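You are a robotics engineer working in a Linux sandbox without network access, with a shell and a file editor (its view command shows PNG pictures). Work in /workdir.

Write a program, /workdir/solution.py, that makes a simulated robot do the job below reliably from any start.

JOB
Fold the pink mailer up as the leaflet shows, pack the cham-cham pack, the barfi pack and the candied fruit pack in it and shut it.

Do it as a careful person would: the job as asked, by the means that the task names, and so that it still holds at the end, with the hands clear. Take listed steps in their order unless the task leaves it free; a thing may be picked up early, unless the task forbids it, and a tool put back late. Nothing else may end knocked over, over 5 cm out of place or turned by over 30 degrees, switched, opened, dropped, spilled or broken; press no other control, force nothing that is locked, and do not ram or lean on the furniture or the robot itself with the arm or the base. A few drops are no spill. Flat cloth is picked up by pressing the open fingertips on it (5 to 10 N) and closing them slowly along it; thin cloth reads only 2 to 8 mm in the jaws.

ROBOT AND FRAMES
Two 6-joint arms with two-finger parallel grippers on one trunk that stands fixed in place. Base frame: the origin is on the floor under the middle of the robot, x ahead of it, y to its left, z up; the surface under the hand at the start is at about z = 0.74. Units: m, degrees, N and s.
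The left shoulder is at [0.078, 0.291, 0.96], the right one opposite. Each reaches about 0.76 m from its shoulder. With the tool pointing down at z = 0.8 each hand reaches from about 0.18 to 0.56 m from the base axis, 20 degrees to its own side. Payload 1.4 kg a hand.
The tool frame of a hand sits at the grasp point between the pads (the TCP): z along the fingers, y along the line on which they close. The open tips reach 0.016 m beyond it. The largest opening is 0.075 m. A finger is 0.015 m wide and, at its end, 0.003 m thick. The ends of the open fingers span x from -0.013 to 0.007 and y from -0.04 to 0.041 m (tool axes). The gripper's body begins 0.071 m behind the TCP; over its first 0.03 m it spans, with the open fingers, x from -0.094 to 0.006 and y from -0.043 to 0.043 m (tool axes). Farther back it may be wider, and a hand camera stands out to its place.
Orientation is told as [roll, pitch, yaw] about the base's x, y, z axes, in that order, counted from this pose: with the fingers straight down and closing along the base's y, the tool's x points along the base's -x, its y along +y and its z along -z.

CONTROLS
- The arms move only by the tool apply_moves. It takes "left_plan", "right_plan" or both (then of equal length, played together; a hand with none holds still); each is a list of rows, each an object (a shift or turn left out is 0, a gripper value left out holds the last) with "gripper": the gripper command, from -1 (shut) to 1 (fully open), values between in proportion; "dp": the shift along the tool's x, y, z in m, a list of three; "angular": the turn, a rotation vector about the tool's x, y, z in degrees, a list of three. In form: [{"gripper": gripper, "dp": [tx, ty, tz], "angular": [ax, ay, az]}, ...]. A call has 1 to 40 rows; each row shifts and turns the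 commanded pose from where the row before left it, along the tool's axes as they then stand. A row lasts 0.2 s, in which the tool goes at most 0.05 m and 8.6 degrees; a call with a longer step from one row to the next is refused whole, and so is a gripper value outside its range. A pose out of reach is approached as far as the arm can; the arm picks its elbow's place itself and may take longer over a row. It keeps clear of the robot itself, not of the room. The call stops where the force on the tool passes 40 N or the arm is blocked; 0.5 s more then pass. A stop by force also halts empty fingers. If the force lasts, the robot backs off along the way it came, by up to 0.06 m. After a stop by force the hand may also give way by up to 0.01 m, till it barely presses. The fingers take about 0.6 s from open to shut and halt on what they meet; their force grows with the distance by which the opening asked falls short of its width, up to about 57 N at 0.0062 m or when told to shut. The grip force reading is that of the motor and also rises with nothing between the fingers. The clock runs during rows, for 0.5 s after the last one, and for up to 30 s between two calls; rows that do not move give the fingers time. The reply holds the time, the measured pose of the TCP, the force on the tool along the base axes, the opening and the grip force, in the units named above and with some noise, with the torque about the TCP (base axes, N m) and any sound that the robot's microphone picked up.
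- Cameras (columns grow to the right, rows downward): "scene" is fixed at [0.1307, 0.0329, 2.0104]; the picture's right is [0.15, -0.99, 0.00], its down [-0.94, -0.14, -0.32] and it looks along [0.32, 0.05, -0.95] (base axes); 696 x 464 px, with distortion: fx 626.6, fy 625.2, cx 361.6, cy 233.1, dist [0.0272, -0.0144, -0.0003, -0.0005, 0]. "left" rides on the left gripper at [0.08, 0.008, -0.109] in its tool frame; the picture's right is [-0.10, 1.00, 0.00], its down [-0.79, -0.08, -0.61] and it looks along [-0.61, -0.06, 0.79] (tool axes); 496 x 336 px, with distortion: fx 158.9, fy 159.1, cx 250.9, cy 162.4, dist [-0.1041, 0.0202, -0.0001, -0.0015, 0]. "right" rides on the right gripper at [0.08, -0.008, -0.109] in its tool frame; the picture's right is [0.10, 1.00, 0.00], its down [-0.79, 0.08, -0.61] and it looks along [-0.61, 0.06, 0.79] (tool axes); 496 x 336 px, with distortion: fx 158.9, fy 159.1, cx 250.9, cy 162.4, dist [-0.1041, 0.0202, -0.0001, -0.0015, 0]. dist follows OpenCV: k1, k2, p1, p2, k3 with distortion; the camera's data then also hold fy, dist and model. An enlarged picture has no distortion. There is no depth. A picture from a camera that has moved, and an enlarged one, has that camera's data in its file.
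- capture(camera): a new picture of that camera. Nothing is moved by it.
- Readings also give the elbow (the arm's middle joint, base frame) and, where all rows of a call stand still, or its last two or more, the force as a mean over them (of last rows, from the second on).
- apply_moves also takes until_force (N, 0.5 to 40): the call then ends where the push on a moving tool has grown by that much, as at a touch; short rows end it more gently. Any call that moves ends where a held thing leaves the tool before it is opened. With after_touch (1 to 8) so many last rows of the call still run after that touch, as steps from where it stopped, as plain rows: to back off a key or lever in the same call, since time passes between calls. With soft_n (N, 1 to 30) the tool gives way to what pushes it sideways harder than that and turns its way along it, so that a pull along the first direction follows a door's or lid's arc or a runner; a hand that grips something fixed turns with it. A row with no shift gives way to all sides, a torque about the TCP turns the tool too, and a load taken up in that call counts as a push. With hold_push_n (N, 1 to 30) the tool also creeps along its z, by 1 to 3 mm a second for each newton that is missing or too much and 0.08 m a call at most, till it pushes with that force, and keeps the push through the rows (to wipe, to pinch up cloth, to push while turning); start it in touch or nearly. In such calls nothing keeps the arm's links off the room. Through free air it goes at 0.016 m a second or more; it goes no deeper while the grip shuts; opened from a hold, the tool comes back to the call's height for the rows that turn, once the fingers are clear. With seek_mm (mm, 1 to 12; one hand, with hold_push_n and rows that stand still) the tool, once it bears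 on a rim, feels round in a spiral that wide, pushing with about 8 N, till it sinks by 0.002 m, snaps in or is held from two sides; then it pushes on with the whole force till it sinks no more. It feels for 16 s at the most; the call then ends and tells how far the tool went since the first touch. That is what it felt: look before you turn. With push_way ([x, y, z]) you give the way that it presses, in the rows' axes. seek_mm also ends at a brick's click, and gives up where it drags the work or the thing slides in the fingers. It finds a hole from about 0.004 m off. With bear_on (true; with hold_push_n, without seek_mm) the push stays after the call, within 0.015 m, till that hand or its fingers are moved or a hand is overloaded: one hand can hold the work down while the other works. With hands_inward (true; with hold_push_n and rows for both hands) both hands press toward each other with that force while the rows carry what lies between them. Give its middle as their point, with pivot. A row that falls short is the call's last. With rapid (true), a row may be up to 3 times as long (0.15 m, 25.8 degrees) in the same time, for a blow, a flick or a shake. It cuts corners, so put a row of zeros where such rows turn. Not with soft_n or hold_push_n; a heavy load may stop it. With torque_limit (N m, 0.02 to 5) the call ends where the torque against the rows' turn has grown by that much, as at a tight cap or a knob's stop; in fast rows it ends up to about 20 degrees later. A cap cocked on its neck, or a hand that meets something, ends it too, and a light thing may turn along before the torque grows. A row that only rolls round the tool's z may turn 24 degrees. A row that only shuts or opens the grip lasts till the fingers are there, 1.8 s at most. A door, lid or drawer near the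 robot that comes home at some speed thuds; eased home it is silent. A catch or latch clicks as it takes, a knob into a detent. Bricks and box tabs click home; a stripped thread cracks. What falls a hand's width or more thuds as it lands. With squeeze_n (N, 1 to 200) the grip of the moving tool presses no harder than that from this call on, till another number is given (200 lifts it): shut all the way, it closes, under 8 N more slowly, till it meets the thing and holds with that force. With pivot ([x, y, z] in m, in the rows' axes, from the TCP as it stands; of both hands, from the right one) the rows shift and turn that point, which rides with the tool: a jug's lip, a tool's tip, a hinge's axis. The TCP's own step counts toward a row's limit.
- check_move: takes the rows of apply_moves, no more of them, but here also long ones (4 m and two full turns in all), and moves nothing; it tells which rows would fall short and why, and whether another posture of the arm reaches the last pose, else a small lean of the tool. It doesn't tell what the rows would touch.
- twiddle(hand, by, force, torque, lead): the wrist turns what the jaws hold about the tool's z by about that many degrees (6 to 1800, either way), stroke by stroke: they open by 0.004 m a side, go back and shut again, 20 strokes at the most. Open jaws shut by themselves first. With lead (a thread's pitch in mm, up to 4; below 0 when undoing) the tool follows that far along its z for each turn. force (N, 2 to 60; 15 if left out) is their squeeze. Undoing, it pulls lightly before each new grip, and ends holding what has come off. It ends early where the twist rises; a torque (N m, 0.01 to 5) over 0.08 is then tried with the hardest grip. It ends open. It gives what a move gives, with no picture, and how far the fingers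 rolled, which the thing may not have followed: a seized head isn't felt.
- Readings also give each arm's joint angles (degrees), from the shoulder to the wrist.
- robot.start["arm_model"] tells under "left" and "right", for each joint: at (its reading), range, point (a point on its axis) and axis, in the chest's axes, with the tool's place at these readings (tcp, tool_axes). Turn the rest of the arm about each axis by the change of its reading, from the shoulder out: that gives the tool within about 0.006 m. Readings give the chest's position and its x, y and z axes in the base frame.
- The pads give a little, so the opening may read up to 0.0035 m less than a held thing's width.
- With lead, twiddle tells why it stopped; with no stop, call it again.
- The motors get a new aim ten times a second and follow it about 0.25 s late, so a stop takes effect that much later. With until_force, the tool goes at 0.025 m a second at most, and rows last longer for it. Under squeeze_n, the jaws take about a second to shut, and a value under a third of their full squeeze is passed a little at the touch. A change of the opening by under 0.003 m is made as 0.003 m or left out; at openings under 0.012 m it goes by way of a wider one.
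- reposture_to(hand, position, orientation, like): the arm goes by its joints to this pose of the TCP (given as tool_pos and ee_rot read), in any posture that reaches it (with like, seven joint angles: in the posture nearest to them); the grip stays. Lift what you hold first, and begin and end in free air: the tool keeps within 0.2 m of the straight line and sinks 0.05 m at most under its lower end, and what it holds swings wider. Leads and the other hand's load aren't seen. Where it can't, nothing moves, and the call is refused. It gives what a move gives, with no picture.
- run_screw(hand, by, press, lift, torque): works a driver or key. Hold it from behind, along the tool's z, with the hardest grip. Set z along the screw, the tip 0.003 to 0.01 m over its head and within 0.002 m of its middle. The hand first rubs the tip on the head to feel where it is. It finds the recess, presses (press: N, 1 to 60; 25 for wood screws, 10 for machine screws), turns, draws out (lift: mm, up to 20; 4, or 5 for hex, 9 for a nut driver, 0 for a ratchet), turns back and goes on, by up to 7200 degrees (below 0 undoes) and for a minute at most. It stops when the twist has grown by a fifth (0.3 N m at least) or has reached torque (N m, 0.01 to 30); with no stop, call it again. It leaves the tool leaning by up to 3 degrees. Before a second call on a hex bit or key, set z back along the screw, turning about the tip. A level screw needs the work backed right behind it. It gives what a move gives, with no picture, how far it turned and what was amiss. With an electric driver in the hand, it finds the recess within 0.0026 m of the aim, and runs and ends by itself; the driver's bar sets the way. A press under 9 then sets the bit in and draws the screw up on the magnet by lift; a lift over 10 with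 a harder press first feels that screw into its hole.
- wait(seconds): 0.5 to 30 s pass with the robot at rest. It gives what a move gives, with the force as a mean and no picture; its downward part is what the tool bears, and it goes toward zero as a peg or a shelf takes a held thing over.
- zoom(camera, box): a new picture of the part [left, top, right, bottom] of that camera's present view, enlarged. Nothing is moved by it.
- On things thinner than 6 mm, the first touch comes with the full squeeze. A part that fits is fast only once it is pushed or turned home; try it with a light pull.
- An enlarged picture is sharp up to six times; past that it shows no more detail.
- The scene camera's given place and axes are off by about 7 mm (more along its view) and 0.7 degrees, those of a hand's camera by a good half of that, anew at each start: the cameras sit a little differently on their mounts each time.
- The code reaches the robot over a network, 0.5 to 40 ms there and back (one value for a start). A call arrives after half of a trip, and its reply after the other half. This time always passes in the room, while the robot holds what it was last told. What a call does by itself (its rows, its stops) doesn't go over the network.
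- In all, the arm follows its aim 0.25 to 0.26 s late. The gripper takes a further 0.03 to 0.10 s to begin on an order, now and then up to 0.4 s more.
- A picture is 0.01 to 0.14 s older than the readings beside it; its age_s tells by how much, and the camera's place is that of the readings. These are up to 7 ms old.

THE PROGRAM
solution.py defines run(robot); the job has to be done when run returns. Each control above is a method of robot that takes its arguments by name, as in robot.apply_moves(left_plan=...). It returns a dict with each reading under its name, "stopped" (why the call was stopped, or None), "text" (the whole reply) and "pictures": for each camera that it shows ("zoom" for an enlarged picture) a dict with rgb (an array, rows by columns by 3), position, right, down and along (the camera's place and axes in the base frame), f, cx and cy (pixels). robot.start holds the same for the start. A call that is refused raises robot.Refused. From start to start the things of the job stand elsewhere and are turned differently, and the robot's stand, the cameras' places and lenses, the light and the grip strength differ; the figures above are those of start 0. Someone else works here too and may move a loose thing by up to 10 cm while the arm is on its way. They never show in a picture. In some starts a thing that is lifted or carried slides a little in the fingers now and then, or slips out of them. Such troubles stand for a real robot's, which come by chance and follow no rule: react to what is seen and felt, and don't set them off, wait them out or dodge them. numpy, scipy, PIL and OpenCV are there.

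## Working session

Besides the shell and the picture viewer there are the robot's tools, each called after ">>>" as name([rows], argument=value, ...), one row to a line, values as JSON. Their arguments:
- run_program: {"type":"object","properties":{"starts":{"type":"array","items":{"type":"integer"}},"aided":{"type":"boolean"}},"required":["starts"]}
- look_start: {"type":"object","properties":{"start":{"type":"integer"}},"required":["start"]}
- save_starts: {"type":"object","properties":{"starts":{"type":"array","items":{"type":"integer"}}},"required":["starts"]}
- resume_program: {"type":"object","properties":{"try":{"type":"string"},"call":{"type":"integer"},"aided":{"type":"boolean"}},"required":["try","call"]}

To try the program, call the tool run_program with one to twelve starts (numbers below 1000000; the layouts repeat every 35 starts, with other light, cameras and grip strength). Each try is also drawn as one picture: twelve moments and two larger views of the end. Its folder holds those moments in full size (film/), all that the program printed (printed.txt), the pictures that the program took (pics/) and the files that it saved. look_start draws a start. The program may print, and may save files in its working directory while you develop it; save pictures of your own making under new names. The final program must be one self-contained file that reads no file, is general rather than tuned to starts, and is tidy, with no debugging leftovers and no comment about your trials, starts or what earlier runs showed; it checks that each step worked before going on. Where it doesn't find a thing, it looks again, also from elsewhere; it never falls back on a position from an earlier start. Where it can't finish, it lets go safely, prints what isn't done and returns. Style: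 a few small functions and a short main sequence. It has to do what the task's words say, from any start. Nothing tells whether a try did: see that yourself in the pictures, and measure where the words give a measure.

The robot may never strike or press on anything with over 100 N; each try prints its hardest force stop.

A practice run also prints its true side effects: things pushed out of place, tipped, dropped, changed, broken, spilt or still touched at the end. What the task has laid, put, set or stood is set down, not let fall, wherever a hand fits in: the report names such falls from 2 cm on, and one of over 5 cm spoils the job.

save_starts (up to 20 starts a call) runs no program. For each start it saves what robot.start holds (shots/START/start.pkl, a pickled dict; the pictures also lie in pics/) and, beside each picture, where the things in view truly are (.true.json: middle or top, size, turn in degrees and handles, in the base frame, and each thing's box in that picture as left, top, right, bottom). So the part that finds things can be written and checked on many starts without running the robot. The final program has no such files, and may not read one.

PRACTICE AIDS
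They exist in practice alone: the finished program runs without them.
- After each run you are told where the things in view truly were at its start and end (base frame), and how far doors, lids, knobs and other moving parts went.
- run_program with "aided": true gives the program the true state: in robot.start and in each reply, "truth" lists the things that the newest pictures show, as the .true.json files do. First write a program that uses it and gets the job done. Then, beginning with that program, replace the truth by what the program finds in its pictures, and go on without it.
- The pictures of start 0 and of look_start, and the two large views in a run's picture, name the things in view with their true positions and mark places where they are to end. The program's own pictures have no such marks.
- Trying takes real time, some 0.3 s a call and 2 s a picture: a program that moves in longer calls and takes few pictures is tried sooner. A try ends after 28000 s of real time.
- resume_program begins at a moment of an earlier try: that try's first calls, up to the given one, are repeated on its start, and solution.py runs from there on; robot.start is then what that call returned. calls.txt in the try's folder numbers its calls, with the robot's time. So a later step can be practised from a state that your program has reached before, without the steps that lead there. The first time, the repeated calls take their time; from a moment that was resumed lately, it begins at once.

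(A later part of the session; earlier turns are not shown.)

>>> run_program(starts=[0,13,37,39,40,41,43,49,51,52,53,55], aided=true)

```text
start 0: the program ran to its end; ended at 881 s after 385 calls; force stops 0; side effects: none; picture: runs/072_start0/film.png
truly, at the start (base frame, m): pink mailer middle [0.466, 0.049, 0.741], turned 37.0 degrees; cham-cham pack middle [0.556, -0.168, 0.752], turned 93.0 degrees; pink mailer inside top [0.464, 0.052, 0.743], turned 37.0 degrees; barfi pack middle [0.458, 0.37, 0.75], turned -36.0 degrees; candied fruit pack middle [0.713, 0.017, 0.75], turned -84.0 degrees; pink mailer left inner wall middle [0.321, -0.06, 0.741], turned to -0.0 degrees (shut 90.0, open 0.0); pink mailer left wall top middle [0.346, -0.041, 0.741], turned to -0.0 degrees (shut 90.0, open 0.0); pink mailer left outer wall middle [0.372, -0.021, 0.741], turned to -0.0 degrees (shut 90.0, open 0.0); pink mailer left front ear middle [0.427, -0.079, 0.741], turned to -0.0 degrees (shut 90.0, open 0.0); pink mailer left lid wing middle [0.292, 0.118, 0.741], turned to 0.0 degrees (shut 90.0, open 0.0); pink mailer lid middle [0.371, 0.177, 0.741], turned to -0.0 degrees (shut 90.0, open 0.0); pink mailer tuck flap middle [0.326, 0.237, 0.741], turned to -0.0 degrees (shut 90.0, open 0.0); pink mailer left back ear middle [0.333, 0.048, 0.741], turned to 0.0 degrees (shut 90.0, open 0.0); pink mailer back wall middle [0.418, 0.113, 0.741], turned to -0.0 degrees (shut 90.0, open 0.0); steel leg sleeve middle [0.372, -0.327, 0.773], turned -90.0 degrees; brass pillar sleeve middle [0.424, -0.327, 0.789], turned -90.0 degrees
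truly, at the end (base frame, m): brass pillar sleeve middle [0.424, -0.327, 0.789], turned -90.0 degrees; pink mailer left wall top middle [0.461, 0.074, 0.799], turned to 93.4 degrees (shut 90.0, open 0.0); pink mailer right wall top middle [0.461, -0.096, 0.799], turned to 91.9 degrees (shut 90.0, open 0.0); steel leg sleeve middle [0.372, -0.327, 0.773], turned -90.0 degrees; pink mailer left outer wall middle [0.461, 0.078, 0.771], turned to 89.5 degrees (shut 90.0, open 0.0); pink mailer right outer wall middle [0.461, -0.099, 0.771], turned to 89.5 degrees (shut 90.0, open 0.0); pink mailer left lid wing middle [0.462, 0.065, 0.776], turned to 93.4 degrees (shut 90.0, open 0.0); pink mailer left inner wall middle [0.461, 0.07, 0.771], turned to 85.8 degrees (shut 90.0, open 0.0); brass pillar sleeve middle [0.424, -0.382, 0.789], turned -90.0 degrees; pink mailer right lid wing middle [0.462, -0.086, 0.776], turned to 94.3 degrees (shut 90.0, open 0.0); pink mailer right inner wall middle [0.461, -0.092, 0.771], turned to 87.4 degrees (shut 90.0, open 0.0); steel leg sleeve middle [0.372, -0.382, 0.773], turned -90.0 degrees; pink mailer lid middle [0.461, -0.011, 0.797], turned to 91.5 degrees (shut 90.0, open 0.0); brass pillar sleeve middle [0.424, -0.437, 0.789], turned -90.0 degrees; pink mailer front wall middle [0.409, -0.011, 0.77], turned to 89.3 degrees (shut 90.0, open 0.0); pink mailer tuck flap middle [0.412, -0.011, 0.769], turned to 88.1 degrees (shut 90.0, open 0.0)
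truly, parts that move: pink mailer left inner wall turns from 90 (shut) to 0 (open) degrees: -0 at the start, -0 to 111.2 on the way, 85.8 at the end; pink mailer left wall top turns from 90 (shut) to 0 (open) degrees: -0 at the start, -0 to 96.6 on the way, 93.4 at the end; pink mailer left outer wall turns from 90 (shut) to 0 (open) degrees: -0 at the start, -0 to 90.2 on the way, 89.5 at the end; pink mailer left front ear turns from 90 (shut) to 0 (open) degrees: -0 at the start, -13.7 to 153.8 on the way, 89.4 at the end; pink mailer left lid wing turns from 90 (shut) to 0 (open) degrees: 0 at the start, -0.5 to 166.5 on the way, 93.4 at the end; pink mailer lid turns from 90 (shut) to 0 (open) degrees: -0 at the start, -0.9 to 91.5 on the way, 91.5 at the end; pink mailer tuck flap turns from 90 (shut) to 0 (open) degrees: -0 at the start, -0 to 123.7 on the way, 88.1 at the end; pink mailer left back ear turns from 90 (shut) to 0 (open) degrees: 0 at the start, 0 to 165.6 on the way, 89.4 at the end

start 13: the program ran to its end; ended at 754 s after 335 calls; force stops 0; side effects: none; picture: runs/072_start13/film.png
truly, at the start (base frame, m): pink mailer middle [0.423, 0.055, 0.741], turned -125.0 degrees; cham-cham pack middle [0.435, -0.224, 0.752], turned 95.0 degrees; pink mailer inside top [0.427, 0.053, 0.743], turned -125.0 degrees; barfi pack middle [0.468, 0.427, 0.75], turned -160.0 degrees; candied fruit pack middle [0.665, -0.216, 0.75], turned 4.0 degrees; pink mailer left front ear middle [0.421, 0.189, 0.741], turned to -0.0 degrees (shut 90.0, open 0.0); pink mailer front wall middle [0.358, 0.102, 0.741], turned to 0.0 degrees (shut 90.0, open 0.0); pink mailer left outer wall middle [0.491, 0.151, 0.741], turned to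 -0.0 degrees (shut 90.0, open 0.0); pink mailer left wall top middle [0.51, 0.178, 0.741], turned to -0.0 degrees (shut 90.0, open 0.0); press spindle middle [0.398, -0.492, 0.786], turned 90.0 degrees; steel leg sleeve middle [0.372, -0.437, 0.773], turned -90.0 degrees; pink mailer left inner wall middle [0.528, 0.203, 0.741], turned to -0.0 degrees (shut 90.0, open 0.0); pink mailer right front ear middle [0.297, 0.013, 0.741], turned to -0.0 degrees (shut 90.0, open 0.0); steel leg sleeve middle [0.372, -0.382, 0.773], turned -90.0 degrees; brass pillar sleeve middle [0.424, -0.437, 0.789], turned -90.0 degrees; brass pillar sleeve middle [0.424, -0.382, 0.789], turned -90.0 degrees
truly, at the end (base frame, m): pink mailer middle [0.468, -0.018, 0.741], turned -91.0 degrees; brass pillar sleeve middle [0.424, -0.327, 0.789], turned -90.0 degrees; pink mailer left wall top middle [0.469, 0.067, 0.799], turned to 93.4 degrees (shut 90.0, open 0.0); steel leg sleeve middle [0.372, -0.327, 0.773], turned -90.0 degrees; pink mailer right wall top middle [0.467, -0.104, 0.799], turned to 91.7 degrees (shut 90.0, open 0.0); pink mailer left outer wall middle [0.469, 0.07, 0.771], turned to 89.5 degrees (shut 90.0, open 0.0); brass pillar sleeve middle [0.424, -0.382, 0.789], turned -90.0 degrees; pink mailer right outer wall middle [0.467, -0.107, 0.771], turned to 89.5 degrees (shut 90.0, open 0.0); pink mailer left lid wing middle [0.47, 0.057, 0.776], turned to 93.8 degrees (shut 90.0, open 0.0); pink mailer left inner wall middle [0.469, 0.063, 0.771], turned to 85.9 degrees (shut 90.0, open 0.0); pink mailer right lid wing middle [0.468, -0.094, 0.776], turned to 94.6 degrees (shut 90.0, open 0.0); pink mailer right inner wall middle [0.467, -0.1, 0.771], turned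 to 87.6 degrees (shut 90.0, open 0.0); steel leg sleeve middle [0.372, -0.382, 0.773], turned -90.0 degrees; brass pillar sleeve middle [0.424, -0.437, 0.789], turned -90.0 degrees; pink mailer lid middle [0.468, -0.018, 0.797], turned to 91.4 degrees (shut 90.0, open 0.0); peg board middle [0.398, -0.407, 0.754], turned -90.0 degrees
truly, parts that move: pink mailer left front ear turns from 90 (shut) to 0 (open) degrees: -0 at the start, -15 to 154 on the way, 89.4 at the end; pink mailer front wall turns from 90 (shut) to 0 (open) degrees: 0 at the start, 0 to 142 on the way, 89.2 at the end; pink mailer left outer wall turns from 90 (shut) to 0 (open) degrees: -0 at the start, -0 to 90.4 on the way, 89.5 at the end; pink mailer left wall top turns from 90 (shut) to 0 (open) degrees: -0 at the start, -0 to 98 on the way, 93.4 at the end; pink mailer left inner wall turns from 90 (shut) to 0 (open) degrees: -0 at the start, -0 to 110.8 on the way, 85.9 at the end; pink mailer right front ear turns from 90 (shut) to 0 (open) degrees: -0 at the start, -15 to 155.2 on the way, 89.4 at the end; pink mailer right lid wing turns from 90 (shut) to 0 (open) degrees: 0 at the start, -0.2 to 169.4 on the way, 94.6 at the end; pink mailer right back ear turns from 90 (shut) to 0 (open) degrees: 0 at the start, 0 to 159.2 on the way, 89.5 at the end

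start 37: the program ran to its end; ended at 729 s after 321 calls; force stops 0; side effects: none; picture: runs/072_start37/film.png
truly, at the start (base frame, m): pink mailer middle [0.372, 0.053, 0.741], turned -72.0 degrees; cham-cham pack middle [0.293, -0.192, 0.752], turned -70.0 degrees; pink mailer inside top [0.376, 0.054, 0.743], turned -72.0 degrees; barfi pack middle [0.355, 0.402, 0.75], turned -179.0 degrees; candied fruit pack middle [0.56, -0.109, 0.75], turned -150.0 degrees; pink mailer right front ear middle [0.331, -0.074, 0.741], turned to -0.0 degrees (shut 90.0, open 0.0); pink mailer left wall top middle [0.324, 0.195, 0.741], turned to -0.0 degrees (shut 90.0, open 0.0); pink mailer left inner wall middle [0.315, 0.225, 0.741], turned to -0.0 degrees (shut 90.0, open 0.0); pink mailer left outer wall middle [0.335, 0.164, 0.741], turned to -0.0 degrees (shut 90.0, open 0.0); pink mailer right outer wall middle [0.409, -0.059, 0.741], turned to -0.0 degrees (shut 90.0, open 0.0); pink mailer right wall top middle [0.419, -0.09, 0.741], turned to -0.0 degrees (shut 90.0, open 0.0); pink mailer left back ear middle [0.413, 0.18, 0.741], turned to 0.0 degrees (shut 90.0, open 0.0); pink mailer right inner wall middle [0.429, -0.119, 0.741], turned to -0.0 degrees (shut 90.0, open 0.0); pink mailer front wall middle [0.296, 0.027, 0.741], turned to 0.0 degrees (shut 90.0, open 0.0); pink mailer left front ear middle [0.263, 0.129, 0.741], turned to -0.0 degrees (shut 90.0, open 0.0); pink mailer right back ear middle [0.481, -0.024, 0.741], turned to 0.0 degrees (shut 90.0, open 0.0)
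truly, at the end (base frame, m): brass pillar sleeve middle [0.374, -0.327, 0.789], turned -90.0 degrees; pink mailer left wall top middle [0.457, 0.081, 0.799], turned to 93.3 degrees (shut 90.0, open 0.0); pink mailer right wall top middle [0.46, -0.09, 0.799], turned to 91.8 degrees (shut 90.0, open 0.0); steel leg sleeve middle [0.322, -0.327, 0.773], turned -90.0 degrees; pink mailer left outer wall middle [0.457, 0.084, 0.771], turned to 89.5 degrees (shut 90.0, open 0.0); pink mailer right outer wall middle [0.461, -0.093, 0.771], turned to 89.5 degrees (shut 90.0, open 0.0); pink mailer left lid wing middle [0.458, 0.072, 0.776], turned to 92.0 degrees (shut 90.0, open 0.0); pink mailer left inner wall middle [0.457, 0.077, 0.771], turned to 86.0 degrees (shut 90.0, open 0.0); pink mailer right lid wing middle [0.461, -0.08, 0.776], turned to 92.2 degrees (shut 90.0, open 0.0); pink mailer right inner wall middle [0.46, -0.086, 0.771], turned to 87.5 degrees (shut 90.0, open 0.0); brass pillar sleeve middle [0.374, -0.382, 0.789], turned -90.0 degrees; steel leg sleeve middle [0.322, -0.382, 0.773], turned -90.0 degrees; pink mailer lid middle [0.459, -0.004, 0.797], turned to 91.5 degrees (shut 90.0, open 0.0); brass pillar sleeve middle [0.374, -0.437, 0.789], turned -90.0 degrees; pink mailer front wall middle [0.407, -0.005, 0.77], turned to 89.2 degrees (shut 90.0, open 0.0); peg board middle [0.348, -0.407, 0.754], turned -90.0 degrees
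truly, parts that move: pink mailer right front ear turns from 90 (shut) to 0 (open) degrees: -0 at the start, -14.2 to 155.9 on the way, 89.4 at the end; pink mailer left wall top turns from 90 (shut) to 0 (open) degrees: -0 at the start, -0 to 97.1 on the way, 93.3 at the end; pink mailer left inner wall turns from 90 (shut) to 0 (open) degrees: -0 at the start, -0 to 110.4 on the way, 86 at the end; pink mailer left outer wall turns from 90 (shut) to 0 (open) degrees: -0 at the start, -0 to 90 on the way, 89.5 at the end; pink mailer right outer wall turns from 90 (shut) to 0 (open) degrees: -0 at the start, -0.3 to 90.3 on the way, 89.5 at the end; pink mailer right wall top turns from 90 (shut) to 0 (open) degrees: -0 at the start, -0 to 93.4 on the way, 91.8 at the end; pink mailer left back ear turns from 90 (shut) to 0 (open) degrees: 0 at the start, 0 to 166 on the way, 89.4 at the end; pink mailer right inner wall turns from 90 (shut) to 0 (open) degrees: -0 at the start, -0 to 110.4 on the way, 87.5 at the end

start 39: the program ran to its end; ended at 55 s after 52 calls; force stops 0; side effects: none; picture: runs/072_start39/film.png
truly, at the start (base frame, m): pink mailer middle [0.413, -0.038, 0.741], turned -68.0 degrees; cham-cham pack middle [0.364, -0.327, 0.752], turned 31.0 degrees; pink mailer inside top [0.416, -0.036, 0.743], turned -68.0 degrees; barfi pack middle [0.533, 0.194, 0.75], turned 72.0 degrees; candied fruit pack middle [0.507, -0.348, 0.75], turned 49.0 degrees; press spindle middle [0.398, -0.592, 0.786], turned 90.0 degrees; steel leg sleeve middle [0.372, -0.537, 0.773], turned -90.0 degrees; brass pillar sleeve middle [0.424, -0.537, 0.789], turned -90.0 degrees; steel leg sleeve middle [0.372, -0.482, 0.773],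 turned -90.0 degrees; brass pillar sleeve middle [0.424, -0.482, 0.789], turned -90.0 degrees; peg board middle [0.398, -0.507, 0.754], turned -90.0 degrees; steel leg sleeve middle [0.372, -0.427, 0.773], turned -90.0 degrees; brass pillar sleeve middle [0.424, -0.427, 0.789], turned -90.0 degrees; almond pot middle [0.533, 0.595, 0.758], turned -81.0 degrees; pistachio pot middle [0.613, 0.595, 0.758], turned -90.0 degrees; green cradle middle [0.589, -0.527, 0.746], turned -90.0 degrees
truly, at the end (base frame, m): pink mailer middle [0.413, -0.038, 0.741], turned -68.0 degrees; cham-cham pack middle [0.364, -0.327, 0.752], turned 31.0 degrees; pink mailer inside top [0.416, -0.036, 0.743], turned -68.0 degrees; barfi pack middle [0.533, 0.194, 0.75], turned 72.0 degrees; candied fruit pack middle [0.507, -0.348, 0.75], turned 49.0 degrees; steel leg sleeve middle [0.372, -0.427, 0.773], turned -90.0 degrees; brass pillar sleeve middle [0.424, -0.427, 0.789], turned -90.0 degrees; steel leg sleeve middle [0.372, -0.482, 0.773], turned -90.0 degrees; brass pillar sleeve middle [0.424, -0.482, 0.789], turned -90.0 degrees; steel leg sleeve middle [0.372, -0.537, 0.773], turned -90.0 degrees; brass pillar sleeve middle [0.424, -0.537, 0.789], turned -90.0 degrees; peg board middle [0.398, -0.507, 0.754], turned -90.0 degrees; press spindle middle [0.398, -0.592, 0.786], turned 90.0 degrees; pink mailer right front ear middle [0.38, -0.167, 0.741], turned to -0.0 degrees (shut 90.0, open 0.0); pink mailer left inner wall middle [0.344, 0.13, 0.741], turned to -0.0 degrees (shut 90.0, open 0.0); pink mailer right inner wall middle [0.481, -0.206, 0.741], turned to -0.0 degrees (shut 90.0, open 0.0)
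truly, parts that move: pink mailer right front ear turns from 90 (shut) to 0 (open) degrees: -0 at the start, -0 to -0 on the way, -0 at the end; pink mailer left inner wall turns from 90 (shut) to 0 (open) degrees: -0 at the start, -0 to -0 on the way, -0 at the end; pink mailer right inner wall turns from 90 (shut) to 0 (open) degrees: -0 at the start, -0 to -0 on the way, -0 at the end; pink mailer left lid wing turns from 90 (shut) to 0 (open) degrees: 0 at the start, 0 to 0 on the way, 0 at the end; pink mailer right outer wall turns from 90 (shut) to 0 (open) degrees: -0 at the start, -0 to -0 on the way, -0 at the end; pink mailer left back ear turns from 90 (shut) to 0 (open) degrees: 0 at the start, 0 to 0 on the way, 0 at the end; pink mailer right wall top turns from 90 (shut) to 0 (open) degrees: -0 at the start, -0 to -0 on the way, -0 at the end; pink mailer right back ear turns from 90 (shut) to 0 (open) degrees: 0 at the start, 0 to 0 on the way, 0 at the end
given up: the barfi pack is nowhere to be seen

start 40: the program ran to its end; ended at 737 s after 338 calls; force stops 0; side effects: none; picture: runs/072_start40/film.png
truly, at the start (base frame, m): pink mailer middle [0.369, 0.021, 0.741], turned -51.0 degrees; cham-cham pack middle [0.406, -0.297, 0.752], turned -169.0 degrees; pink mailer inside top [0.373, 0.023, 0.743], turned -51.0 degrees; barfi pack middle [0.303, 0.25, 0.75], turned -108.0 degrees; candied fruit pack middle [0.604, -0.27, 0.75], turned -76.0 degrees; pink mailer left outer wall middle [0.296, 0.112, 0.741], turned to -0.0 degrees (shut 90.0, open 0.0); pink mailer left wall top middle [0.275, 0.137, 0.741], turned to -0.0 degrees (shut 90.0, open 0.0); pink mailer left back ear middle [0.364, 0.154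, 0.741], turned to 0.0 degrees (shut 90.0, open 0.0); pink mailer left front ear middle [0.24, 0.055, 0.741], turned to -0.0 degrees (shut 90.0, open 0.0); pink mailer right front ear middle [0.375, -0.113, 0.741], turned to -0.0 degrees (shut 90.0, open 0.0); pink mailer back wall middle [0.432, 0.071, 0.741], turned to -0.0 degrees (shut 90.0, open 0.0); pink mailer left inner wall middle [0.256, 0.162, 0.741], turned to -0.0 degrees (shut 90.0, open 0.0); pink mailer front wall middle [0.307, -0.03, 0.741], turned to 0.0 degrees (shut 90.0, open 0.0); pink mailer left lid wing middle [0.432, 0.197, 0.741], turned to 0.0 degrees (shut 90.0, open 0.0); pink mailer right wall top middle [0.463, -0.096, 0.741], turned to -0.0 degrees (shut 90.0, open 0.0); pink mailer right inner wall middle [0.483, -0.121, 0.741], turned to -0.0 degrees (shut 90.0, open 0.0)
truly, at the end (base frame, m): pink mailer left wall top middle [0.478, 0.078, 0.799], turned to 92.8 degrees (shut 90.0, open 0.0); pink mailer right wall top middle [0.479, -0.093, 0.799], turned to 91.0 degrees (shut 90.0, open 0.0); pink mailer left outer wall middle [0.478, 0.081, 0.771], turned to 89.5 degrees (shut 90.0, open 0.0); pink mailer left lid wing middle [0.479, 0.069, 0.776], turned to 92.3 degrees (shut 90.0, open 0.0); pink mailer left inner wall middle [0.478, 0.074, 0.771], turned to 86.5 degrees (shut 90.0, open 0.0); pink mailer right outer wall middle [0.479, -0.096, 0.771], turned to 89.5 degrees (shut 90.0, open 0.0); pink mailer right inner wall middle [0.479, -0.089, 0.771], turned to 88.3 degrees (shut 90.0, open 0.0); pink mailer right lid wing middle [0.48, -0.083, 0.776], turned to 94.8 degrees (shut 90.0, open 0.0); brass pillar sleeve middle [0.374, -0.427, 0.789], turned -90.0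 degrees; pink mailer lid middle [0.479, -0.008, 0.797], turned to 91.5 degrees (shut 90.0, open 0.0); pink mailer front wall middle [0.426, -0.008, 0.77], turned to 89.3 degrees (shut 90.0, open 0.0); steel leg sleeve middle [0.322, -0.427, 0.773], turned -90.0 degrees; brass pillar sleeve middle [0.374, -0.482, 0.789], turned -90.0 degrees; steel leg sleeve middle [0.322, -0.482, 0.773], turned -90.0 degrees; brass pillar sleeve middle [0.374, -0.537, 0.789], turned -90.0 degrees; peg board middle [0.348, -0.507, 0.754], turned -90.0 degrees
truly, parts that move: pink mailer left outer wall turns from 90 (shut) to 0 (open) degrees: -0 at the start, -0 to 90.3 on the way, 89.5 at the end; pink mailer left wall top turns from 90 (shut) to 0 (open) degrees: -0 at the start, -0 to 93.2 on the way, 92.8 at the end; pink mailer left back ear turns from 90 (shut) to 0 (open) degrees: 0 at the start, 0 to 163.7 on the way, 89.4 at the end; pink mailer left front ear turns from 90 (shut) to 0 (open) degrees: -0 at the start, -13.4 to 154.1 on the way, 89.4 at the end; pink mailer right front ear turns from 90 (shut) to 0 (open) degrees: -0 at the start, -13.4 to 157 on the way, 89.4 at the end; pink mailer back wall turns from 90 (shut) to 0 (open) degrees: -0 at the start, -0 to 91.3 on the way, 91.2 at the end; pink mailer left inner wall turns from 90 (shut) to 0 (open) degrees: -0 at the start, -0 to 111.3 on the way, 86.5 at the end; pink mailer front wall turns from 90 (shut) to 0 (open) degrees: 0 at the start, 0 to 141.2 on the way, 89.3 at the end

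start 41: the program ran to its end; ended at 814 s after 356 calls; force stops 0; side effects: none; picture: runs/072_start41/film.png
truly, at the start (base frame, m): pink mailer middle [0.404, 0.012, 0.741], turned -19.0 degrees; cham-cham pack middle [0.4, -0.165, 0.752], turned 75.0 degrees; pink mailer inside top [0.405, 0.016, 0.743], turned -19.0 degrees; barfi pack middle [0.414, 0.311, 0.75], turned -127.0 degrees; candied fruit pack middle [0.603, -0.171, 0.75], turned 109.0 degrees; pink mailer left back ear middle [0.329, 0.122, 0.741], turned to 0.0 degrees (shut 90.0, open 0.0); pink mailer left lid wing middle [0.365, 0.195, 0.741], turned to 0.0 degrees (shut 90.0, open 0.0); pink mailer front wall middle [0.378, -0.063, 0.741], turned to 0.0 degrees (shut 90.0, open 0.0); pink mailer left wall top middle [0.263, 0.062, 0.741], turned to -0.0 degrees (shut 90.0, open 0.0); pink mailer left outer wall middle [0.293, 0.051, 0.741], turned to -0.0 degrees (shut 90.0, open 0.0); pink mailer left front ear middle [0.277, -0.027, 0.741], turned to -0.0 degrees (shut 90.0, open 0.0); pink mailer left inner wall middle [0.233, 0.072, 0.741], turned to -0.0 degrees (shut 90.0, open 0.0); pink mailer back wall middle [0.431, 0.088, 0.741], turned to -0.0 degrees (shut 90.0, open 0.0); pink mailer lid middle [0.457, 0.163, 0.741], turned to -0.0 degrees (shut 90.0, open 0.0); brass pillar sleeve middle [0.374, -0.327, 0.789], turned -90.0 degrees; steel leg sleeve middle [0.322, -0.327, 0.773], turned -90.0 degrees
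truly, at the end (base frame, m): brass pillar sleeve middle [0.374, -0.327, 0.789], turned -90.0 degrees; pink mailer left wall top middle [0.473, 0.063, 0.799], turned to 93.4 degrees (shut 90.0, open 0.0); pink mailer right wall top middle [0.472, -0.108, 0.799], turned to 91.1 degrees (shut 90.0, open 0.0); steel leg sleeve middle [0.322, -0.327, 0.773], turned -90.0 degrees; brass pillar sleeve middle [0.374, -0.382, 0.789], turned -90.0 degrees; pink mailer left outer wall middle [0.473, 0.066, 0.771], turned to 89.5 degrees (shut 90.0, open 0.0); pink mailer right outer wall middle [0.472, -0.111, 0.771], turned to 89.5 degrees (shut 90.0, open 0.0); pink mailer left lid wing middle [0.474, 0.054, 0.776], turned to 90.4 degrees (shut 90.0, open 0.0); pink mailer left inner wall middle [0.473, 0.059, 0.771], turned to 85.9 degrees (shut 90.0, open 0.0); pink mailer right lid wing middle [0.473, -0.099, 0.776], turned to 92.4 degrees (shut 90.0, open 0.0); pink mailer right inner wall middle [0.472, -0.104, 0.771], turned to 88.2 degrees (shut 90.0, open 0.0); steel leg sleeve middle [0.322, -0.382, 0.773], turned -90.0 degrees; brass pillar sleeve middle [0.374, -0.437, 0.789], turned -90.0 degrees; pink mailer lid middle [0.473, -0.023, 0.797], turned to 91.4 degrees (shut 90.0, open 0.0); peg board middle [0.348, -0.407, 0.754], turned -90.0 degrees; pink mailer front wall middle [0.421, -0.022, 0.77], turned to 89.2 degrees (shut 90.0, open 0.0)
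truly, parts that move: pink mailer left back ear turns from 90 (shut) to 0 (open) degrees: 0 at the start, 0 to 162.7 on the way, 89.4 at the end; pink mailer left lid wing turns from 90 (shut) to 0 (open) degrees: 0 at the start, -0.1 to 165.9 on the way, 90.4 at the end; pink mailer front wall turns from 90 (shut) to 0 (open) degrees: 0 at the start, 0 to 141.5 on the way, 89.2 at the end; pink mailer left wall top turns from 90 (shut) to 0 (open) degrees: -0 at the start, -0 to 97.9 on the way, 93.4 at the end; pink mailer left outer wall turns from 90 (shut) to 0 (open) degrees: -0 at the start, -0 to 90.3 on the way, 89.5 at the end; pink mailer left front ear turns from 90 (shut) to 0 (open) degrees: -0 at the start, -13.9 to 155.2 on the way, 89.4 at the end; pink mailer left inner wall turns from 90 (shut) to 0 (open) degrees: -0 at the start, -0 to 111.5 on the way, 85.9 at the end; pink mailer back wall turns from 90 (shut) to 0 (open) degrees: -0 at the start, -0 to 91.3 on the way, 91.2 at the end

start 43: the program ran to its end; ended at 714 s after 320 calls; force stops 0; side effects: none; picture: runs/072_start43/film.png
truly, at the start (base frame, m): pink mailer middle [0.393, 0.037, 0.741], turned -99.0 degrees; cham-cham pack middle [0.387, -0.262, 0.752], turned -119.0 degrees; pink mailer inside top [0.397, 0.036, 0.743], turned -99.0 degrees; barfi pack middle [0.347, 0.296, 0.75], turned 15.0 degrees; candied fruit pack middle [0.492, -0.25, 0.75], turned -125.0 degrees; pink mailer front wall middle [0.314, 0.049, 0.741], turned to 0.0 degrees (shut 90.0, open 0.0); pink mailer right inner wall middle [0.364, -0.142, 0.741], turned to -0.0 degrees (shut 90.0, open 0.0); pink mailer left front ear middle [0.332, 0.155, 0.741], turned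 to -0.0 degrees (shut 90.0, open 0.0); pink mailer right wall top middle [0.369, -0.111, 0.741], turned to -0.0 degrees (shut 90.0, open 0.0); pink mailer left outer wall middle [0.411, 0.153, 0.741], turned to -0.0 degrees (shut 90.0, open 0.0); pink mailer right outer wall middle [0.374, -0.079, 0.741], turned to -0.0 degrees (shut 90.0, open 0.0); brass pillar sleeve middle [0.374, -0.377, 0.789], turned -90.0 degrees; pink mailer left wall top middle [0.416, 0.185, 0.741], turned to -0.0 degrees (shut 90.0, open 0.0); steel leg sleeve middle [0.322, -0.377, 0.773], turned -90.0 degrees; pink mailer right front ear middle [0.298, -0.057, 0.741], turned to -0.0 degrees (shut 90.0, open 0.0); pink mailer right back ear middle [0.454, -0.082, 0.741], turned to 0.0 degrees (shut 90.0, open 0.0)
truly, at the end (base frame, m): pink mailer right wall top middle [0.468, -0.091, 0.799], turned to 92.3 degrees (shut 90.0, open 0.0); pink mailer left wall top middle [0.467, 0.079, 0.799], turned to 94.5 degrees (shut 90.0, open 0.0); pink mailer right outer wall middle [0.468, -0.095, 0.771], turned to 89.5 degrees (shut 90.0, open 0.0); pink mailer left outer wall middle [0.467, 0.082, 0.771], turned to 89.5 degrees (shut 90.0, open 0.0); pink mailer right lid wing middle [0.469, -0.082, 0.776], turned to 92.7 degrees (shut 90.0, open 0.0); pink mailer right inner wall middle [0.468, -0.088, 0.771], turned to 87.0 degrees (shut 90.0, open 0.0); pink mailer left lid wing middle [0.468, 0.071, 0.776], turned to 90.8 degrees (shut 90.0, open 0.0); brass pillar sleeve middle [0.374, -0.377, 0.789], turned -90.0 degrees; pink mailer left inner wall middle [0.467, 0.075, 0.771], turned to 84.8 degrees (shut 90.0, open 0.0); steel leg sleeve middle [0.322, -0.377, 0.773], turned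 -90.0 degrees; pink mailer lid middle [0.467, -0.006, 0.797], turned to 91.4 degrees (shut 90.0, open 0.0); brass pillar sleeve middle [0.374, -0.432, 0.789], turned -90.0 degrees; pink mailer front wall middle [0.415, -0.006, 0.77], turned to 89.1 degrees (shut 90.0, open 0.0); pink mailer tuck flap middle [0.418, -0.006, 0.769], turned to 88.2 degrees (shut 90.0, open 0.0); steel leg sleeve middle [0.322, -0.432, 0.773], turned -90.0 degrees; pink mailer back wall middle [0.518, -0.006, 0.771], turned to 91.3 degrees (shut 90.0, open 0.0)
truly, parts that move: pink mailer front wall turns from 90 (shut) to 0 (open) degrees: 0 at the start, 0 to 143.2 on the way, 89.1 at the end; pink mailer right inner wall turns from 90 (shut) to 0 (open) degrees: -0 at the start, -0 to 110.9 on the way, 87 at the end; pink mailer left front ear turns from 90 (shut) to 0 (open) degrees: -0 at the start, -18.9 to 154.5 on the way, 89.4 at the end; pink mailer right wall top turns from 90 (shut) to 0 (open) degrees: -0 at the start, -0 to 93.9 on the way, 92.3 at the end; pink mailer left outer wall turns from 90 (shut) to 0 (open) degrees: -0 at the start, -0 to 90 on the way, 89.5 at the end; pink mailer right outer wall turns from 90 (shut) to 0 (open) degrees: -0 at the start, -0 to 90.3 on the way, 89.5 at the end; pink mailer left wall top turns from 90 (shut) to 0 (open) degrees: -0 at the start, -0 to 96 on the way, 94.5 at the end; pink mailer right front ear turns from 90 (shut) to 0 (open) degrees: -0 at the start, -18.9 to 154.7 on the way, 89.4 at the end

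start 49: the program ran to its end; ended at 713 s after 311 calls; force stops 0; side effects: none; picture: runs/072_start49/film.png
truly, at the start (base frame, m): pink mailer middle [0.353, -0.029, 0.741], turned -119.0 degrees; cham-cham pack middle [0.534, -0.403, 0.752], turned 40.0 degrees; pink mailer inside top [0.356, -0.031, 0.743], turned -119.0 degrees; barfi pack middle [0.514, 0.119, 0.75], turned -97.0 degrees; candied fruit pack middle [0.532, -0.289, 0.75], turned 51.0 degrees; press spindle middle [0.348, -0.642, 0.786], turned 90.0 degrees; steel leg sleeve middle [0.322, -0.587, 0.773], turned -90.0 degrees; steel leg sleeve middle [0.322, -0.532, 0.773], turned -90.0 degrees; brass pillar sleeve middle [0.374, -0.587, 0.789], turned -90.0 degrees; brass pillar sleeve middle [0.374, -0.532, 0.789], turned -90.0 degrees; pink mailer front wall middle [0.283, 0.01, 0.741], turned to -0.0 degrees (shut 90.0, open 0.0); steel leg sleeve middle [0.322, -0.477, 0.773], turned -90.0 degrees; peg board middle [0.348, -0.557, 0.754], turned -90.0 degrees; brass pillar sleeve middle [0.374, -0.477, 0.789], turned -90.0 degrees; pink mailer left front ear middle [0.336, 0.103, 0.741], turned to -0.0 degrees (shut 90.0, open 0.0); pink mailer right front ear middle [0.231, -0.084, 0.741], turned to -0.0 degrees (shut 90.0, open 0.0)
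truly, at the end (base frame, m): pink mailer left wall top middle [0.456, 0.072, 0.799], turned to 93.2 degrees (shut 90.0, open 0.0); pink mailer right wall top middle [0.455, -0.099, 0.799], turned to 91.8 degrees (shut 90.0, open 0.0); pink mailer left outer wall middle [0.456, 0.075, 0.771], turned to 89.5 degrees (shut 90.0, open 0.0); pink mailer right outer wall middle [0.455, -0.102, 0.771], turned to 89.5 degrees (shut 90.0, open 0.0); pink mailer left lid wing middle [0.457, 0.063, 0.776], turned to 92.3 degrees (shut 90.0, open 0.0); pink mailer left inner wall middle [0.456, 0.068, 0.771], turned to 86.1 degrees (shut 90.0, open 0.0); pink mailer right lid wing middle [0.456, -0.089, 0.776], turned to 93.4 degrees (shut 90.0, open 0.0); pink mailer right inner wall middle [0.455, -0.095, 0.771], turned to 87.5 degrees (shut 90.0, open 0.0); pink mailer lid middle [0.456, -0.013, 0.797], turned to 91.4 degrees (shut 90.0, open 0.0); pink mailer front wall middle [0.403, -0.013, 0.77], turned to 89.2 degrees (shut 90.0, open 0.0); brass pillar sleeve middle [0.374, -0.477, 0.789], turned -90.0 degrees; steel leg sleeve middle [0.322, -0.477, 0.773], turned -90.0 degrees; brass pillar sleeve middle [0.374, -0.532, 0.789], turned -90.0 degrees; steel leg sleeve middle [0.322, -0.532, 0.773], turned -90.0 degrees; mailer leaflet middle [0.779, -0.154, 0.877], turned -84.0 degrees; peg board middle [0.348, -0.557, 0.754], turned -90.0 degrees
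truly, parts that move: pink mailer front wall turns from 90 (shut) to 0 (open) degrees: -0 at the start, -0 to 142.7 on the way, 89.2 at the end; pink mailer left front ear turns from 90 (shut) to 0 (open) degrees: -0 at the start, -17.5 to 154.9 on the way, 89.4 at the end; pink mailer right front ear turns from 90 (shut) to 0 (open) degrees: -0 at the start, -17.5 to 155 on the way, 89.4 at the end; pink mailer right inner wall turns from 90 (shut) to 0 (open) degrees: 0 at the start, 0 to 111.5 on the way, 87.5 at the end; pink mailer right wall top turns from 90 (shut) to 0 (open) degrees: -0 at the start, -0 to 93.4 on the way, 91.8 at the end; pink mailer right lid wing turns from 90 (shut) to 0 (open) degrees: 0 at the start, -0.7 to 168.9 on the way, 93.4 at the end; pink mailer left wall top turns from 90 (shut) to 0 (open) degrees: -0 at the start, -0 to 97.2 on the way, 93.2 at the end; pink mailer left outer wall turns from 90 (shut) to 0 (open) degrees: -0 at the start, -0 to 90 on the way, 89.5 at the end

start 51: the program ran to its end; ended at 711 s after 315 calls; force stops 0; side effects: none; picture: runs/072_start51/film.png
truly, at the start (base frame, m): pink mailer middle [0.45, 0.061, 0.741], turned -96.0 degrees; cham-cham pack middle [0.597, -0.257, 0.752], turned 171.0 degrees; pink mailer inside top [0.454, 0.06, 0.743], turned -96.0 degrees; barfi pack middle [0.478, 0.408, 0.75], turned 24.0 degrees; candied fruit pack middle [0.415, -0.243, 0.75], turned 76.0 degrees; press spindle middle [0.448, -0.492, 0.786], turned 90.0 degrees; steel leg sleeve middle [0.422, -0.437, 0.773], turned -90.0 degrees; brass pillar sleeve middle [0.474, -0.437, 0.789], turned -90.0 degrees; pink mailer front wall middle [0.371, 0.069, 0.741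], turned to 0.0 degrees (shut 90.0, open 0.0); steel leg sleeve middle [0.422, -0.382, 0.773], turned -90.0 degrees; pink mailer left front ear middle [0.383, 0.176, 0.741], turned to -0.0 degrees (shut 90.0, open 0.0); brass pillar sleeve middle [0.474, -0.382, 0.789], turned -90.0 degrees; peg board middle [0.448, -0.407, 0.754], turned -90.0 degrees; steel leg sleeve middle [0.422, -0.327, 0.773], turned -90.0 degrees; pink mailer right front ear middle [0.36, -0.038, 0.741], turned to -0.0 degrees (shut 90.0, open 0.0); pink mailer left outer wall middle [0.462, 0.178, 0.741], turned to -0.0 degrees (shut 90.0, open 0.0)
truly, at the end (base frame, m): pink mailer left wall top middle [0.457, 0.079, 0.799], turned to 93.3 degrees (shut 90.0, open 0.0); pink mailer right wall top middle [0.458, -0.091, 0.799], turned to 91.4 degrees (shut 90.0, open 0.0); brass pillar sleeve middle [0.474, -0.327, 0.789], turned -90.0 degrees; steel leg sleeve middle [0.422, -0.327, 0.773], turned -90.0 degrees; pink mailer left outer wall middle [0.457, 0.082, 0.771], turned to 89.5 degrees (shut 90.0, open 0.0); pink mailer right outer wall middle [0.458, -0.095, 0.771], turned to 89.5 degrees (shut 90.0, open 0.0); pink mailer left lid wing middle [0.458, 0.07, 0.776], turned to 92.2 degrees (shut 90.0, open 0.0); pink mailer left inner wall middle [0.457, 0.075, 0.771], turned to 86.0 degrees (shut 90.0, open 0.0); pink mailer right lid wing middle [0.459, -0.082, 0.776], turned to 92.7 degrees (shut 90.0, open 0.0); pink mailer right inner wall middle [0.458, -0.088, 0.771], turned to 87.9 degrees (shut 90.0, open 0.0); brass pillar sleeve middle [0.474, -0.382, 0.789], turned -90.0 degrees; steel leg sleeve middle [0.422, -0.382, 0.773], turned -90.0 degrees; pink mailer lid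 middle [0.458, -0.006, 0.797], turned to 91.4 degrees (shut 90.0, open 0.0); pink mailer front wall middle [0.406, -0.007, 0.77], turned to 89.2 degrees (shut 90.0, open 0.0); pink mailer tuck flap middle [0.409, -0.007, 0.769], turned to 88.2 degrees (shut 90.0, open 0.0); brass pillar sleeve middle [0.474, -0.437, 0.789], turned -90.0 degrees
truly, parts that move: pink mailer front wall turns from 90 (shut) to 0 (open) degrees: 0 at the start, 0 to 141.3 on the way, 89.2 at the end; pink mailer left front ear turns from 90 (shut) to 0 (open) degrees: -0 at the start, -13.6 to 153.6 on the way, 89.4 at the end; pink mailer right front ear turns from 90 (shut) to 0 (open) degrees: -0 at the start, -13.6 to 152.9 on the way, 89.4 at the end; pink mailer left outer wall turns from 90 (shut) to 0 (open) degrees: -0 at the start, -0 to 90.3 on the way, 89.5 at the end; pink mailer left inner wall turns from 90 (shut) to 0 (open) degrees: -0 at the start, -0 to 110.8 on the way, 86 at the end; pink mailer left wall top turns from 90 (shut) to 0 (open) degrees: -0 at the start, -0 to 93.5 on the way, 93.3 at the end; pink mailer right inner wall turns from 90 (shut) to 0 (open) degrees: -0 at the start, -0 to 111.1 on the way, 87.9 at the end; pink mailer right wall top turns from 90 (shut) to 0 (open) degrees: -0 at the start, -0 to 93.4 on the way, 91.4 at the end

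start 52: the program ran to its end; ended at 463 s after 207 calls; force stops 1, the hardest at 44 N; side effects: none; picture: runs/072_start52/film.png
truly, at the start (base frame, m): pink mailer middle [0.362, -0.003, 0.741], turned -67.0 degrees; cham-cham pack middle [0.399, -0.304, 0.752], turned -172.0 degrees; pink mailer inside top [0.366, -0.001, 0.743], turned -67.0 degrees; barfi pack middle [0.296, 0.319, 0.75], turned 78.0 degrees; candied fruit pack middle [0.529, -0.223, 0.75], turned 13.0 degrees; pink mailer left outer wall middle [0.316, 0.105, 0.741], turned to -0.0 degrees (shut 90.0, open 0.0); pink mailer left wall top middle [0.304, 0.135, 0.741], turned to -0.0 degrees (shut 90.0, open 0.0); pink mailer left inner wall middle [0.291, 0.164, 0.741], turned to -0.0 degrees (shut 90.0, open 0.0); pink mailer left front ear middle [0.247, 0.065, 0.741], turned to -0.0 degrees (shut 90.0, open 0.0); pink mailer left back ear middle [0.393, 0.127, 0.741], turned to 0.0 degrees (shut 90.0, open 0.0); pink mailer front wall middle [0.288, -0.034, 0.741], turned to 0.0 degrees (shut 90.0, open 0.0); pink mailer back wall middle [0.436, 0.028, 0.741], turned to -0.0 degrees (shut 90.0, open 0.0); pink mailer right front ear middle [0.331, -0.133, 0.741], turned to -0.0 degrees (shut 90.0, open 0.0); pink mailer left lid wing middle [0.471, 0.149, 0.741], turned to 0.0 degrees (shut 90.0, open 0.0); pink mailer right outer wall middle [0.408, -0.111, 0.741], turned to -0.0 degrees (shut 90.0, open 0.0); pink mailer right wall top middle [0.42, -0.141, 0.741], turned to -0.0 degrees (shut 90.0, open 0.0)
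truly, at the end (base frame, m): pink mailer middle [0.419, -0.014, 0.741], turned -95.0 degrees; cham-cham pack middle [0.399, -0.304, 0.752], turned -172.0 degrees; pink mailer inside top [0.423, -0.014, 0.743], turned -95.0 degrees; barfi pack middle [0.296, 0.319, 0.75], turned 78.0 degrees; candied fruit pack middle [0.529, -0.223, 0.75], turned 13.0 degrees; pink mailer right wall top middle [0.412, -0.099, 0.799], turned to 92.3 degrees (shut 90.0, open 0.0); pink mailer left inner wall middle [0.429, 0.099, 0.82], turned to 1.5 degrees (shut 90.0, open 0.0); pink mailer right lid wing middle [0.466, -0.117, 0.85], turned to 0.7 degrees (shut 90.0, open 0.0); pink mailer right front ear middle [0.382, -0.096, 0.77], turned to 89.4 degrees (shut 90.0, open 0.0); pink mailer right inner wall middle [0.412, -0.095, 0.771], turned to 87.0 degrees (shut 90.0, open 0.0); pink mailer right outer wall middle [0.411, -0.102, 0.771], turned to 89.5 degrees (shut 90.0, open 0.0); pink mailer left lid wing middle [0.484, 0.079, 0.85], turned to 0.5 degrees (shut 90.0, open 0.0); pink mailer right back ear middle [0.442, -0.101, 0.77], turned to 89.4 degrees (shut 90.0, open 0.0); pink mailer left wall top middle [0.43, 0.109, 0.79], turned to 56.6 degrees (shut 90.0, open 0.0); pink mailer left front ear middle [0.397, 0.073, 0.77], turned to 91.7 degrees (shut 90.0, open 0.0); pink mailer lid middle [0.475, -0.019, 0.849], turned to 0.0 degrees (shut 90.0, open 0.0)
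truly, parts that move: pink mailer left outer wall turns from 90 (shut) to 0 (open) degrees: -0 at the start, -0 to 90.4 on the way, 89.5 at the end; pink mailer left wall top turns from 90 (shut) to 0 (open) degrees: -0 at the start, -0 to 98.9 on the way, 56.6 at the end; pink mailer left inner wall turns from 90 (shut) to 0 (open) degrees: -0 at the start, -0 to 11.2 on the way, 1.5 at the end; pink mailer left front ear turns from 90 (shut) to 0 (open) degrees: -0 at the start, -17.1 to 154.8 on the way, 91.7 at the end; pink mailer left back ear turns from 90 (shut) to 0 (open) degrees: 0 at the start, 0 to 163.8 on the way, 97.4 at the end; pink mailer front wall turns from 90 (shut) to 0 (open) degrees: 0 at the start, 0 to 142.5 on the way, 88.6 at the end; pink mailer back wall turns from 90 (shut) to 0 (open) degrees: -0 at the start, -0 to 87.4 on the way, 87.4 at the end; pink mailer right front ear turns from 90 (shut) to 0 (open) degrees: -0 at the start, -17.1 to 155.2 on the way, 89.4 at the end
given up: stopped in row 10 (left hand): the force on the tool passed its limit at 44 N (the readings are from after the stop); the commanded pose is now the measured one

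start 53: the program ran to its end; ended at 706 s after 348 calls; force stops 0; side effects: none; picture: runs/072_start53/film.png
truly, at the start (base frame, m): pink mailer middle [0.44, -0.031, 0.741], turned -71.0 degrees; cham-cham pack middle [0.493, -0.274, 0.752], turned -10.0 degrees; pink mailer inside top [0.444, -0.029, 0.743], turned -71.0 degrees; barfi pack middle [0.422, 0.214, 0.75], turned 179.0 degrees; candied fruit pack middle [0.451, -0.352, 0.75], turned 160.0 degrees; pink mailer left front ear middle [0.331, 0.045, 0.741], turned to -0.0 degrees (shut 90.0, open 0.0); steel leg sleeve middle [0.372, -0.477, 0.773], turned -90.0 degrees; steel leg sleeve middle [0.372, -0.532, 0.773], turned -90.0 degrees; steel leg sleeve middle [0.372, -0.587, 0.773], turned -90.0 degrees; brass pillar sleeve middle [0.424, -0.477, 0.789], turned -90.0 degrees; brass pillar sleeve middle [0.424, -0.532, 0.789], turned -90.0 degrees; pink mailer left wall top middle [0.392, 0.111, 0.741], turned to -0.0 degrees (shut 90.0, open 0.0); pink mailer left inner wall middle [0.382, 0.141, 0.741], turned to -0.0 degrees (shut 90.0, open 0.0); pink mailer left outer wall middle [0.402, 0.081, 0.741], turned to -0.0 degrees (shut 90.0, open 0.0); brass pillar sleeve middle [0.424, -0.587, 0.789], turned -90.0 degrees; pink mailer front wall middle [0.364, -0.057, 0.741], turned to 0.0 degrees (shut 90.0, open 0.0)
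truly, at the end (base frame, m): pink mailer middle [0.403, 0.005, 0.741], turned -86.0 degrees; cham-cham pack middle [0.414, -0.002, 0.755], turned 95.0 degrees; pink mailer inside top [0.407, 0.006, 0.743], turned -86.0 degrees; barfi pack middle [0.411, 0.034, 0.777], turned 94.0 degrees; candied fruit pack middle [0.451, -0.352, 0.75], turned 160.0 degrees; pink mailer tuck flap middle [0.456, 0.009, 0.925], turned to -0.0 degrees (shut 90.0, open 0.0); pink mailer right lid wing middle [0.461, -0.089, 0.85], turned to 0.4 degrees (shut 90.0, open 0.0); pink mailer left lid wing middle [0.448, 0.107, 0.85], turned to 0.8 degrees (shut 90.0, open 0.0); pink mailer right wall top middle [0.408, -0.08, 0.799], turned to 92.1 degrees (shut 90.0, open 0.0); pink mailer left wall top middle [0.397, 0.091, 0.799], turned to 93.4 degrees (shut 90.0, open 0.0); pink mailer lid middle [0.455, 0.009, 0.849], turned to -0.1 degrees (shut 90.0, open 0.0); pink mailer right outer wall middle [0.409, -0.083, 0.771], turned to 89.5 degrees (shut 90.0, open 0.0); pink mailer right inner wall middle [0.408, -0.076, 0.771], turned to 87.1 degrees (shut 90.0, open 0.0); pink mailer left outer wall middle [0.397, 0.094, 0.771], turned to 89.5 degrees (shut 90.0, open 0.0); pink mailer left inner wall middle [0.397, 0.087, 0.771], turned to 85.9 degrees (shut 90.0, open 0.0); pink mailer back wall middle [0.454, 0.009, 0.771], turned to 89.5 degrees (shut 90.0, open 0.0)
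truly, parts that move: pink mailer left front ear turns from 90 (shut) to 0 (open) degrees: -0 at the start, -14.2 to 154.5 on the way, 89.4 at the end; pink mailer left wall top turns from 90 (shut) to 0 (open) degrees: -0 at the start, -0 to 97.5 on the way, 93.4 at the end; pink mailer left inner wall turns from 90 (shut) to 0 (open) degrees: -0 at the start, -0 to 109.8 on the way, 85.9 at the end; pink mailer left outer wall turns from 90 (shut) to 0 (open) degrees: -0 at the start, -0 to 90 on the way, 89.5 at the end; pink mailer front wall turns from 90 (shut) to 0 (open) degrees: 0 at the start, 0 to 141.6 on the way, 89.2 at the end; pink mailer right front ear turns from 90 (shut) to 0 (open) degrees: -0 at the start, -14.2 to 153.7 on the way, 89.4 at the end; pink mailer right outer wall turns from 90 (shut) to 0 (open) degrees: -0 at the start, -0 to 90.3 on the way, 89.5 at the end; pink mailer right wall top turns from 90 (shut) to 0 (open) degrees: -0 at the start, -0 to 93.6 on the way, 92.1 at the end
given up: the candied fruit pack could not be put in

start 55: the program ran to its end; ended at 14 s after 18 calls; force stops 0; side effects: none; picture: runs/072_start55/film.png
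truly, at the start (base frame, m): pink mailer middle [0.378, -0.052, 0.741], turned -81.0 degrees; cham-cham pack middle [0.566, -0.274, 0.752], turned -46.0 degrees; pink mailer inside top [0.382, -0.051, 0.743], turned -81.0 degrees; barfi pack middle [0.313, 0.268, 0.75], turned -152.0 degrees; candied fruit pack middle [0.433, -0.327, 0.75], turned -6.0 degrees; pink mailer right inner wall middle [0.406, -0.231, 0.741], turned to -0.0 degrees (shut 90.0, open 0.0); pink mailer right wall top middle [0.402, -0.2, 0.741], turned to -0.0 degrees (shut 90.0, open 0.0); pink mailer right front ear middle [0.317, -0.17, 0.741], turned to -0.0 degrees (shut 90.0, open 0.0); brass pillar sleeve middle [0.374, -0.427, 0.789], turned -90.0 degrees; pink mailer right outer wall middle [0.396, -0.168, 0.741], turned to -0.0 degrees (shut 90.0, open 0.0); steel leg sleeve middle [0.322, -0.427, 0.773], turned -90.0 degrees; pink mailer left front ear middle [0.283, 0.042, 0.741], turned to -0.0 degrees (shut 90.0, open 0.0); pink mailer right back ear middle [0.473, -0.145, 0.741], turned to 0.0 degrees (shut 90.0, open 0.0); brass pillar sleeve middle [0.374, -0.482, 0.789], turned -90.0 degrees; pink mailer left wall top middle [0.355, 0.096, 0.741], turned to -0.0 degrees (shut 90.0, open 0.0); pink mailer left inner wall middle [0.35, 0.127, 0.741], turned to -0.0 degrees (shut 90.0, open 0.0)
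truly, at the end (base frame, m): pink mailer middle [0.378, -0.052, 0.741], turned -81.0 degrees; cham-cham pack middle [0.566, -0.274, 0.752], turned -46.0 degrees; pink mailer inside top [0.382, -0.051, 0.743], turned -81.0 degrees; barfi pack middle [0.313, 0.268, 0.75], turned -152.0 degrees; candied fruit pack middle [0.433, -0.327, 0.75], turned -6.0 degrees; brass pillar sleeve middle [0.374, -0.482, 0.789], turned -90.0 degrees; brass pillar sleeve middle [0.374, -0.537, 0.789], turned -90.0 degrees; steel leg sleeve middle [0.322, -0.482, 0.773], turned -90.0 degrees; press spindle middle [0.348, -0.592, 0.786], turned 90.0 degrees; brass pillar sleeve middle [0.374, -0.427, 0.789], turned -90.0 degrees; steel leg sleeve middle [0.322, -0.537, 0.773], turned -90.0 degrees; steel leg sleeve middle [0.322, -0.427, 0.773], turned -90.0 degrees; peg board middle [0.348, -0.507, 0.754], turned -90.0 degrees; almond pot middle [0.483, 0.595, 0.758], turned -81.0 degrees; green cradle middle [0.539, -0.527, 0.746], turned -90.0 degrees; pistachio pot middle [0.563, 0.595, 0.758], turned -90.0 degrees
truly, parts that move: pink mailer right inner wall turns from 90 (shut) to 0 (open) degrees: -0 at the start, -0 to -0 on the way, -0 at the end; pink mailer right wall top turns from 90 (shut) to 0 (open) degrees: -0 at the start, -0 to -0 on the way, -0 at the end; pink mailer right front ear turns from 90 (shut) to 0 (open) degrees: -0 at the start, -0 to -0 on the way, -0 at the end; pink mailer right outer wall turns from 90 (shut) to 0 (open) degrees: -0 at the start, -0 to -0 on the way, -0 at the end; pink mailer left front ear turns from 90 (shut) to 0 (open) degrees: -0 at the start, -0 to -0 on the way, -0 at the end; pink mailer right back ear turns from 90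 (shut) to 0 (open) degrees: 0 at the start, 0 to 0 on the way, 0 at the end; pink mailer left wall top turns from 90 (shut) to 0 (open) degrees: -0 at the start, -0 to -0 on the way, -0 at the end; pink mailer left inner wall turns from 90 (shut) to 0 (open) degrees: -0 at the start, -0 to -0 on the way, -0 at the end
given up: the flat mailer is nowhere to be seen
```

```bash
cd /workdir; cat runs/072_start39/log.txt | cut -c1-150; cat runs/072_start55/log.txt | cut -c1-150; ls runs/072_start55/pics | head -20; ls runs/072_start39/pics | head -12; ls shots | wc -l
```

```text
CAL [418 -27 y-66] shift [ 3.9 10.9  1.6] t 34.3 [array([-1.4, -0.6,  1.5, -0.4,  0.5,  0.8]), array([ 1. , -0.1, -0.1, -3.3, -2.1, -1.7])]
PACK #32 cham- agreed 0.82 [378 -319 y33] err [-0.3 -2.3  0.4]
PACK #32 barfi agreed 0.29 [532 209 y70] err [ 0.5 -0.9 -3.6]
PACK #36 barfi agreed 0.05 [533 208 y67] err [ 0.1 -1.7 -6.6]
PACK #40 barfi agreed 0.16 [533 209 y-111] err [ 0.6 -1.7 -4.1]
PACK #44 barfi agreed 0.18 [534 211 y68] err [ 3.1 -1.8 -5.6]
PACK #48 barfi agreed 0.14 [532 211 y66] err [ 2.2 -0.  -7.6]
GIVEN UP 48 the barfi pack is nowhere to be seen | run:1893 > __init__:856 > locate:927
real 75.13 cpu 8.78
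GIVEN UP 16 the flat mailer is nowhere to be seen | run:1893 > __init__:850 > calibrate:1858 > calibrate:827
real 21.44 cpu 3.38
000_left.json
000_left.png
000_right.json
000_right.png
000_scene.json
000_scene.png
002_scene.json
002_scene.png
003_left.json
003_left.png
004_right.json
004_right.png
006_scene.json
006_scene.png
007_left.json
007_left.png
008_right.json
008_right.png
010_scene.json
010_scene.png
000_left.json
000_left.png
000_right.json
000_right.png
000_scene.json
000_scene.png
002_scene.json
002_scene.png
003_left.json
003_left.png
004_right.json
004_right.png
35
```

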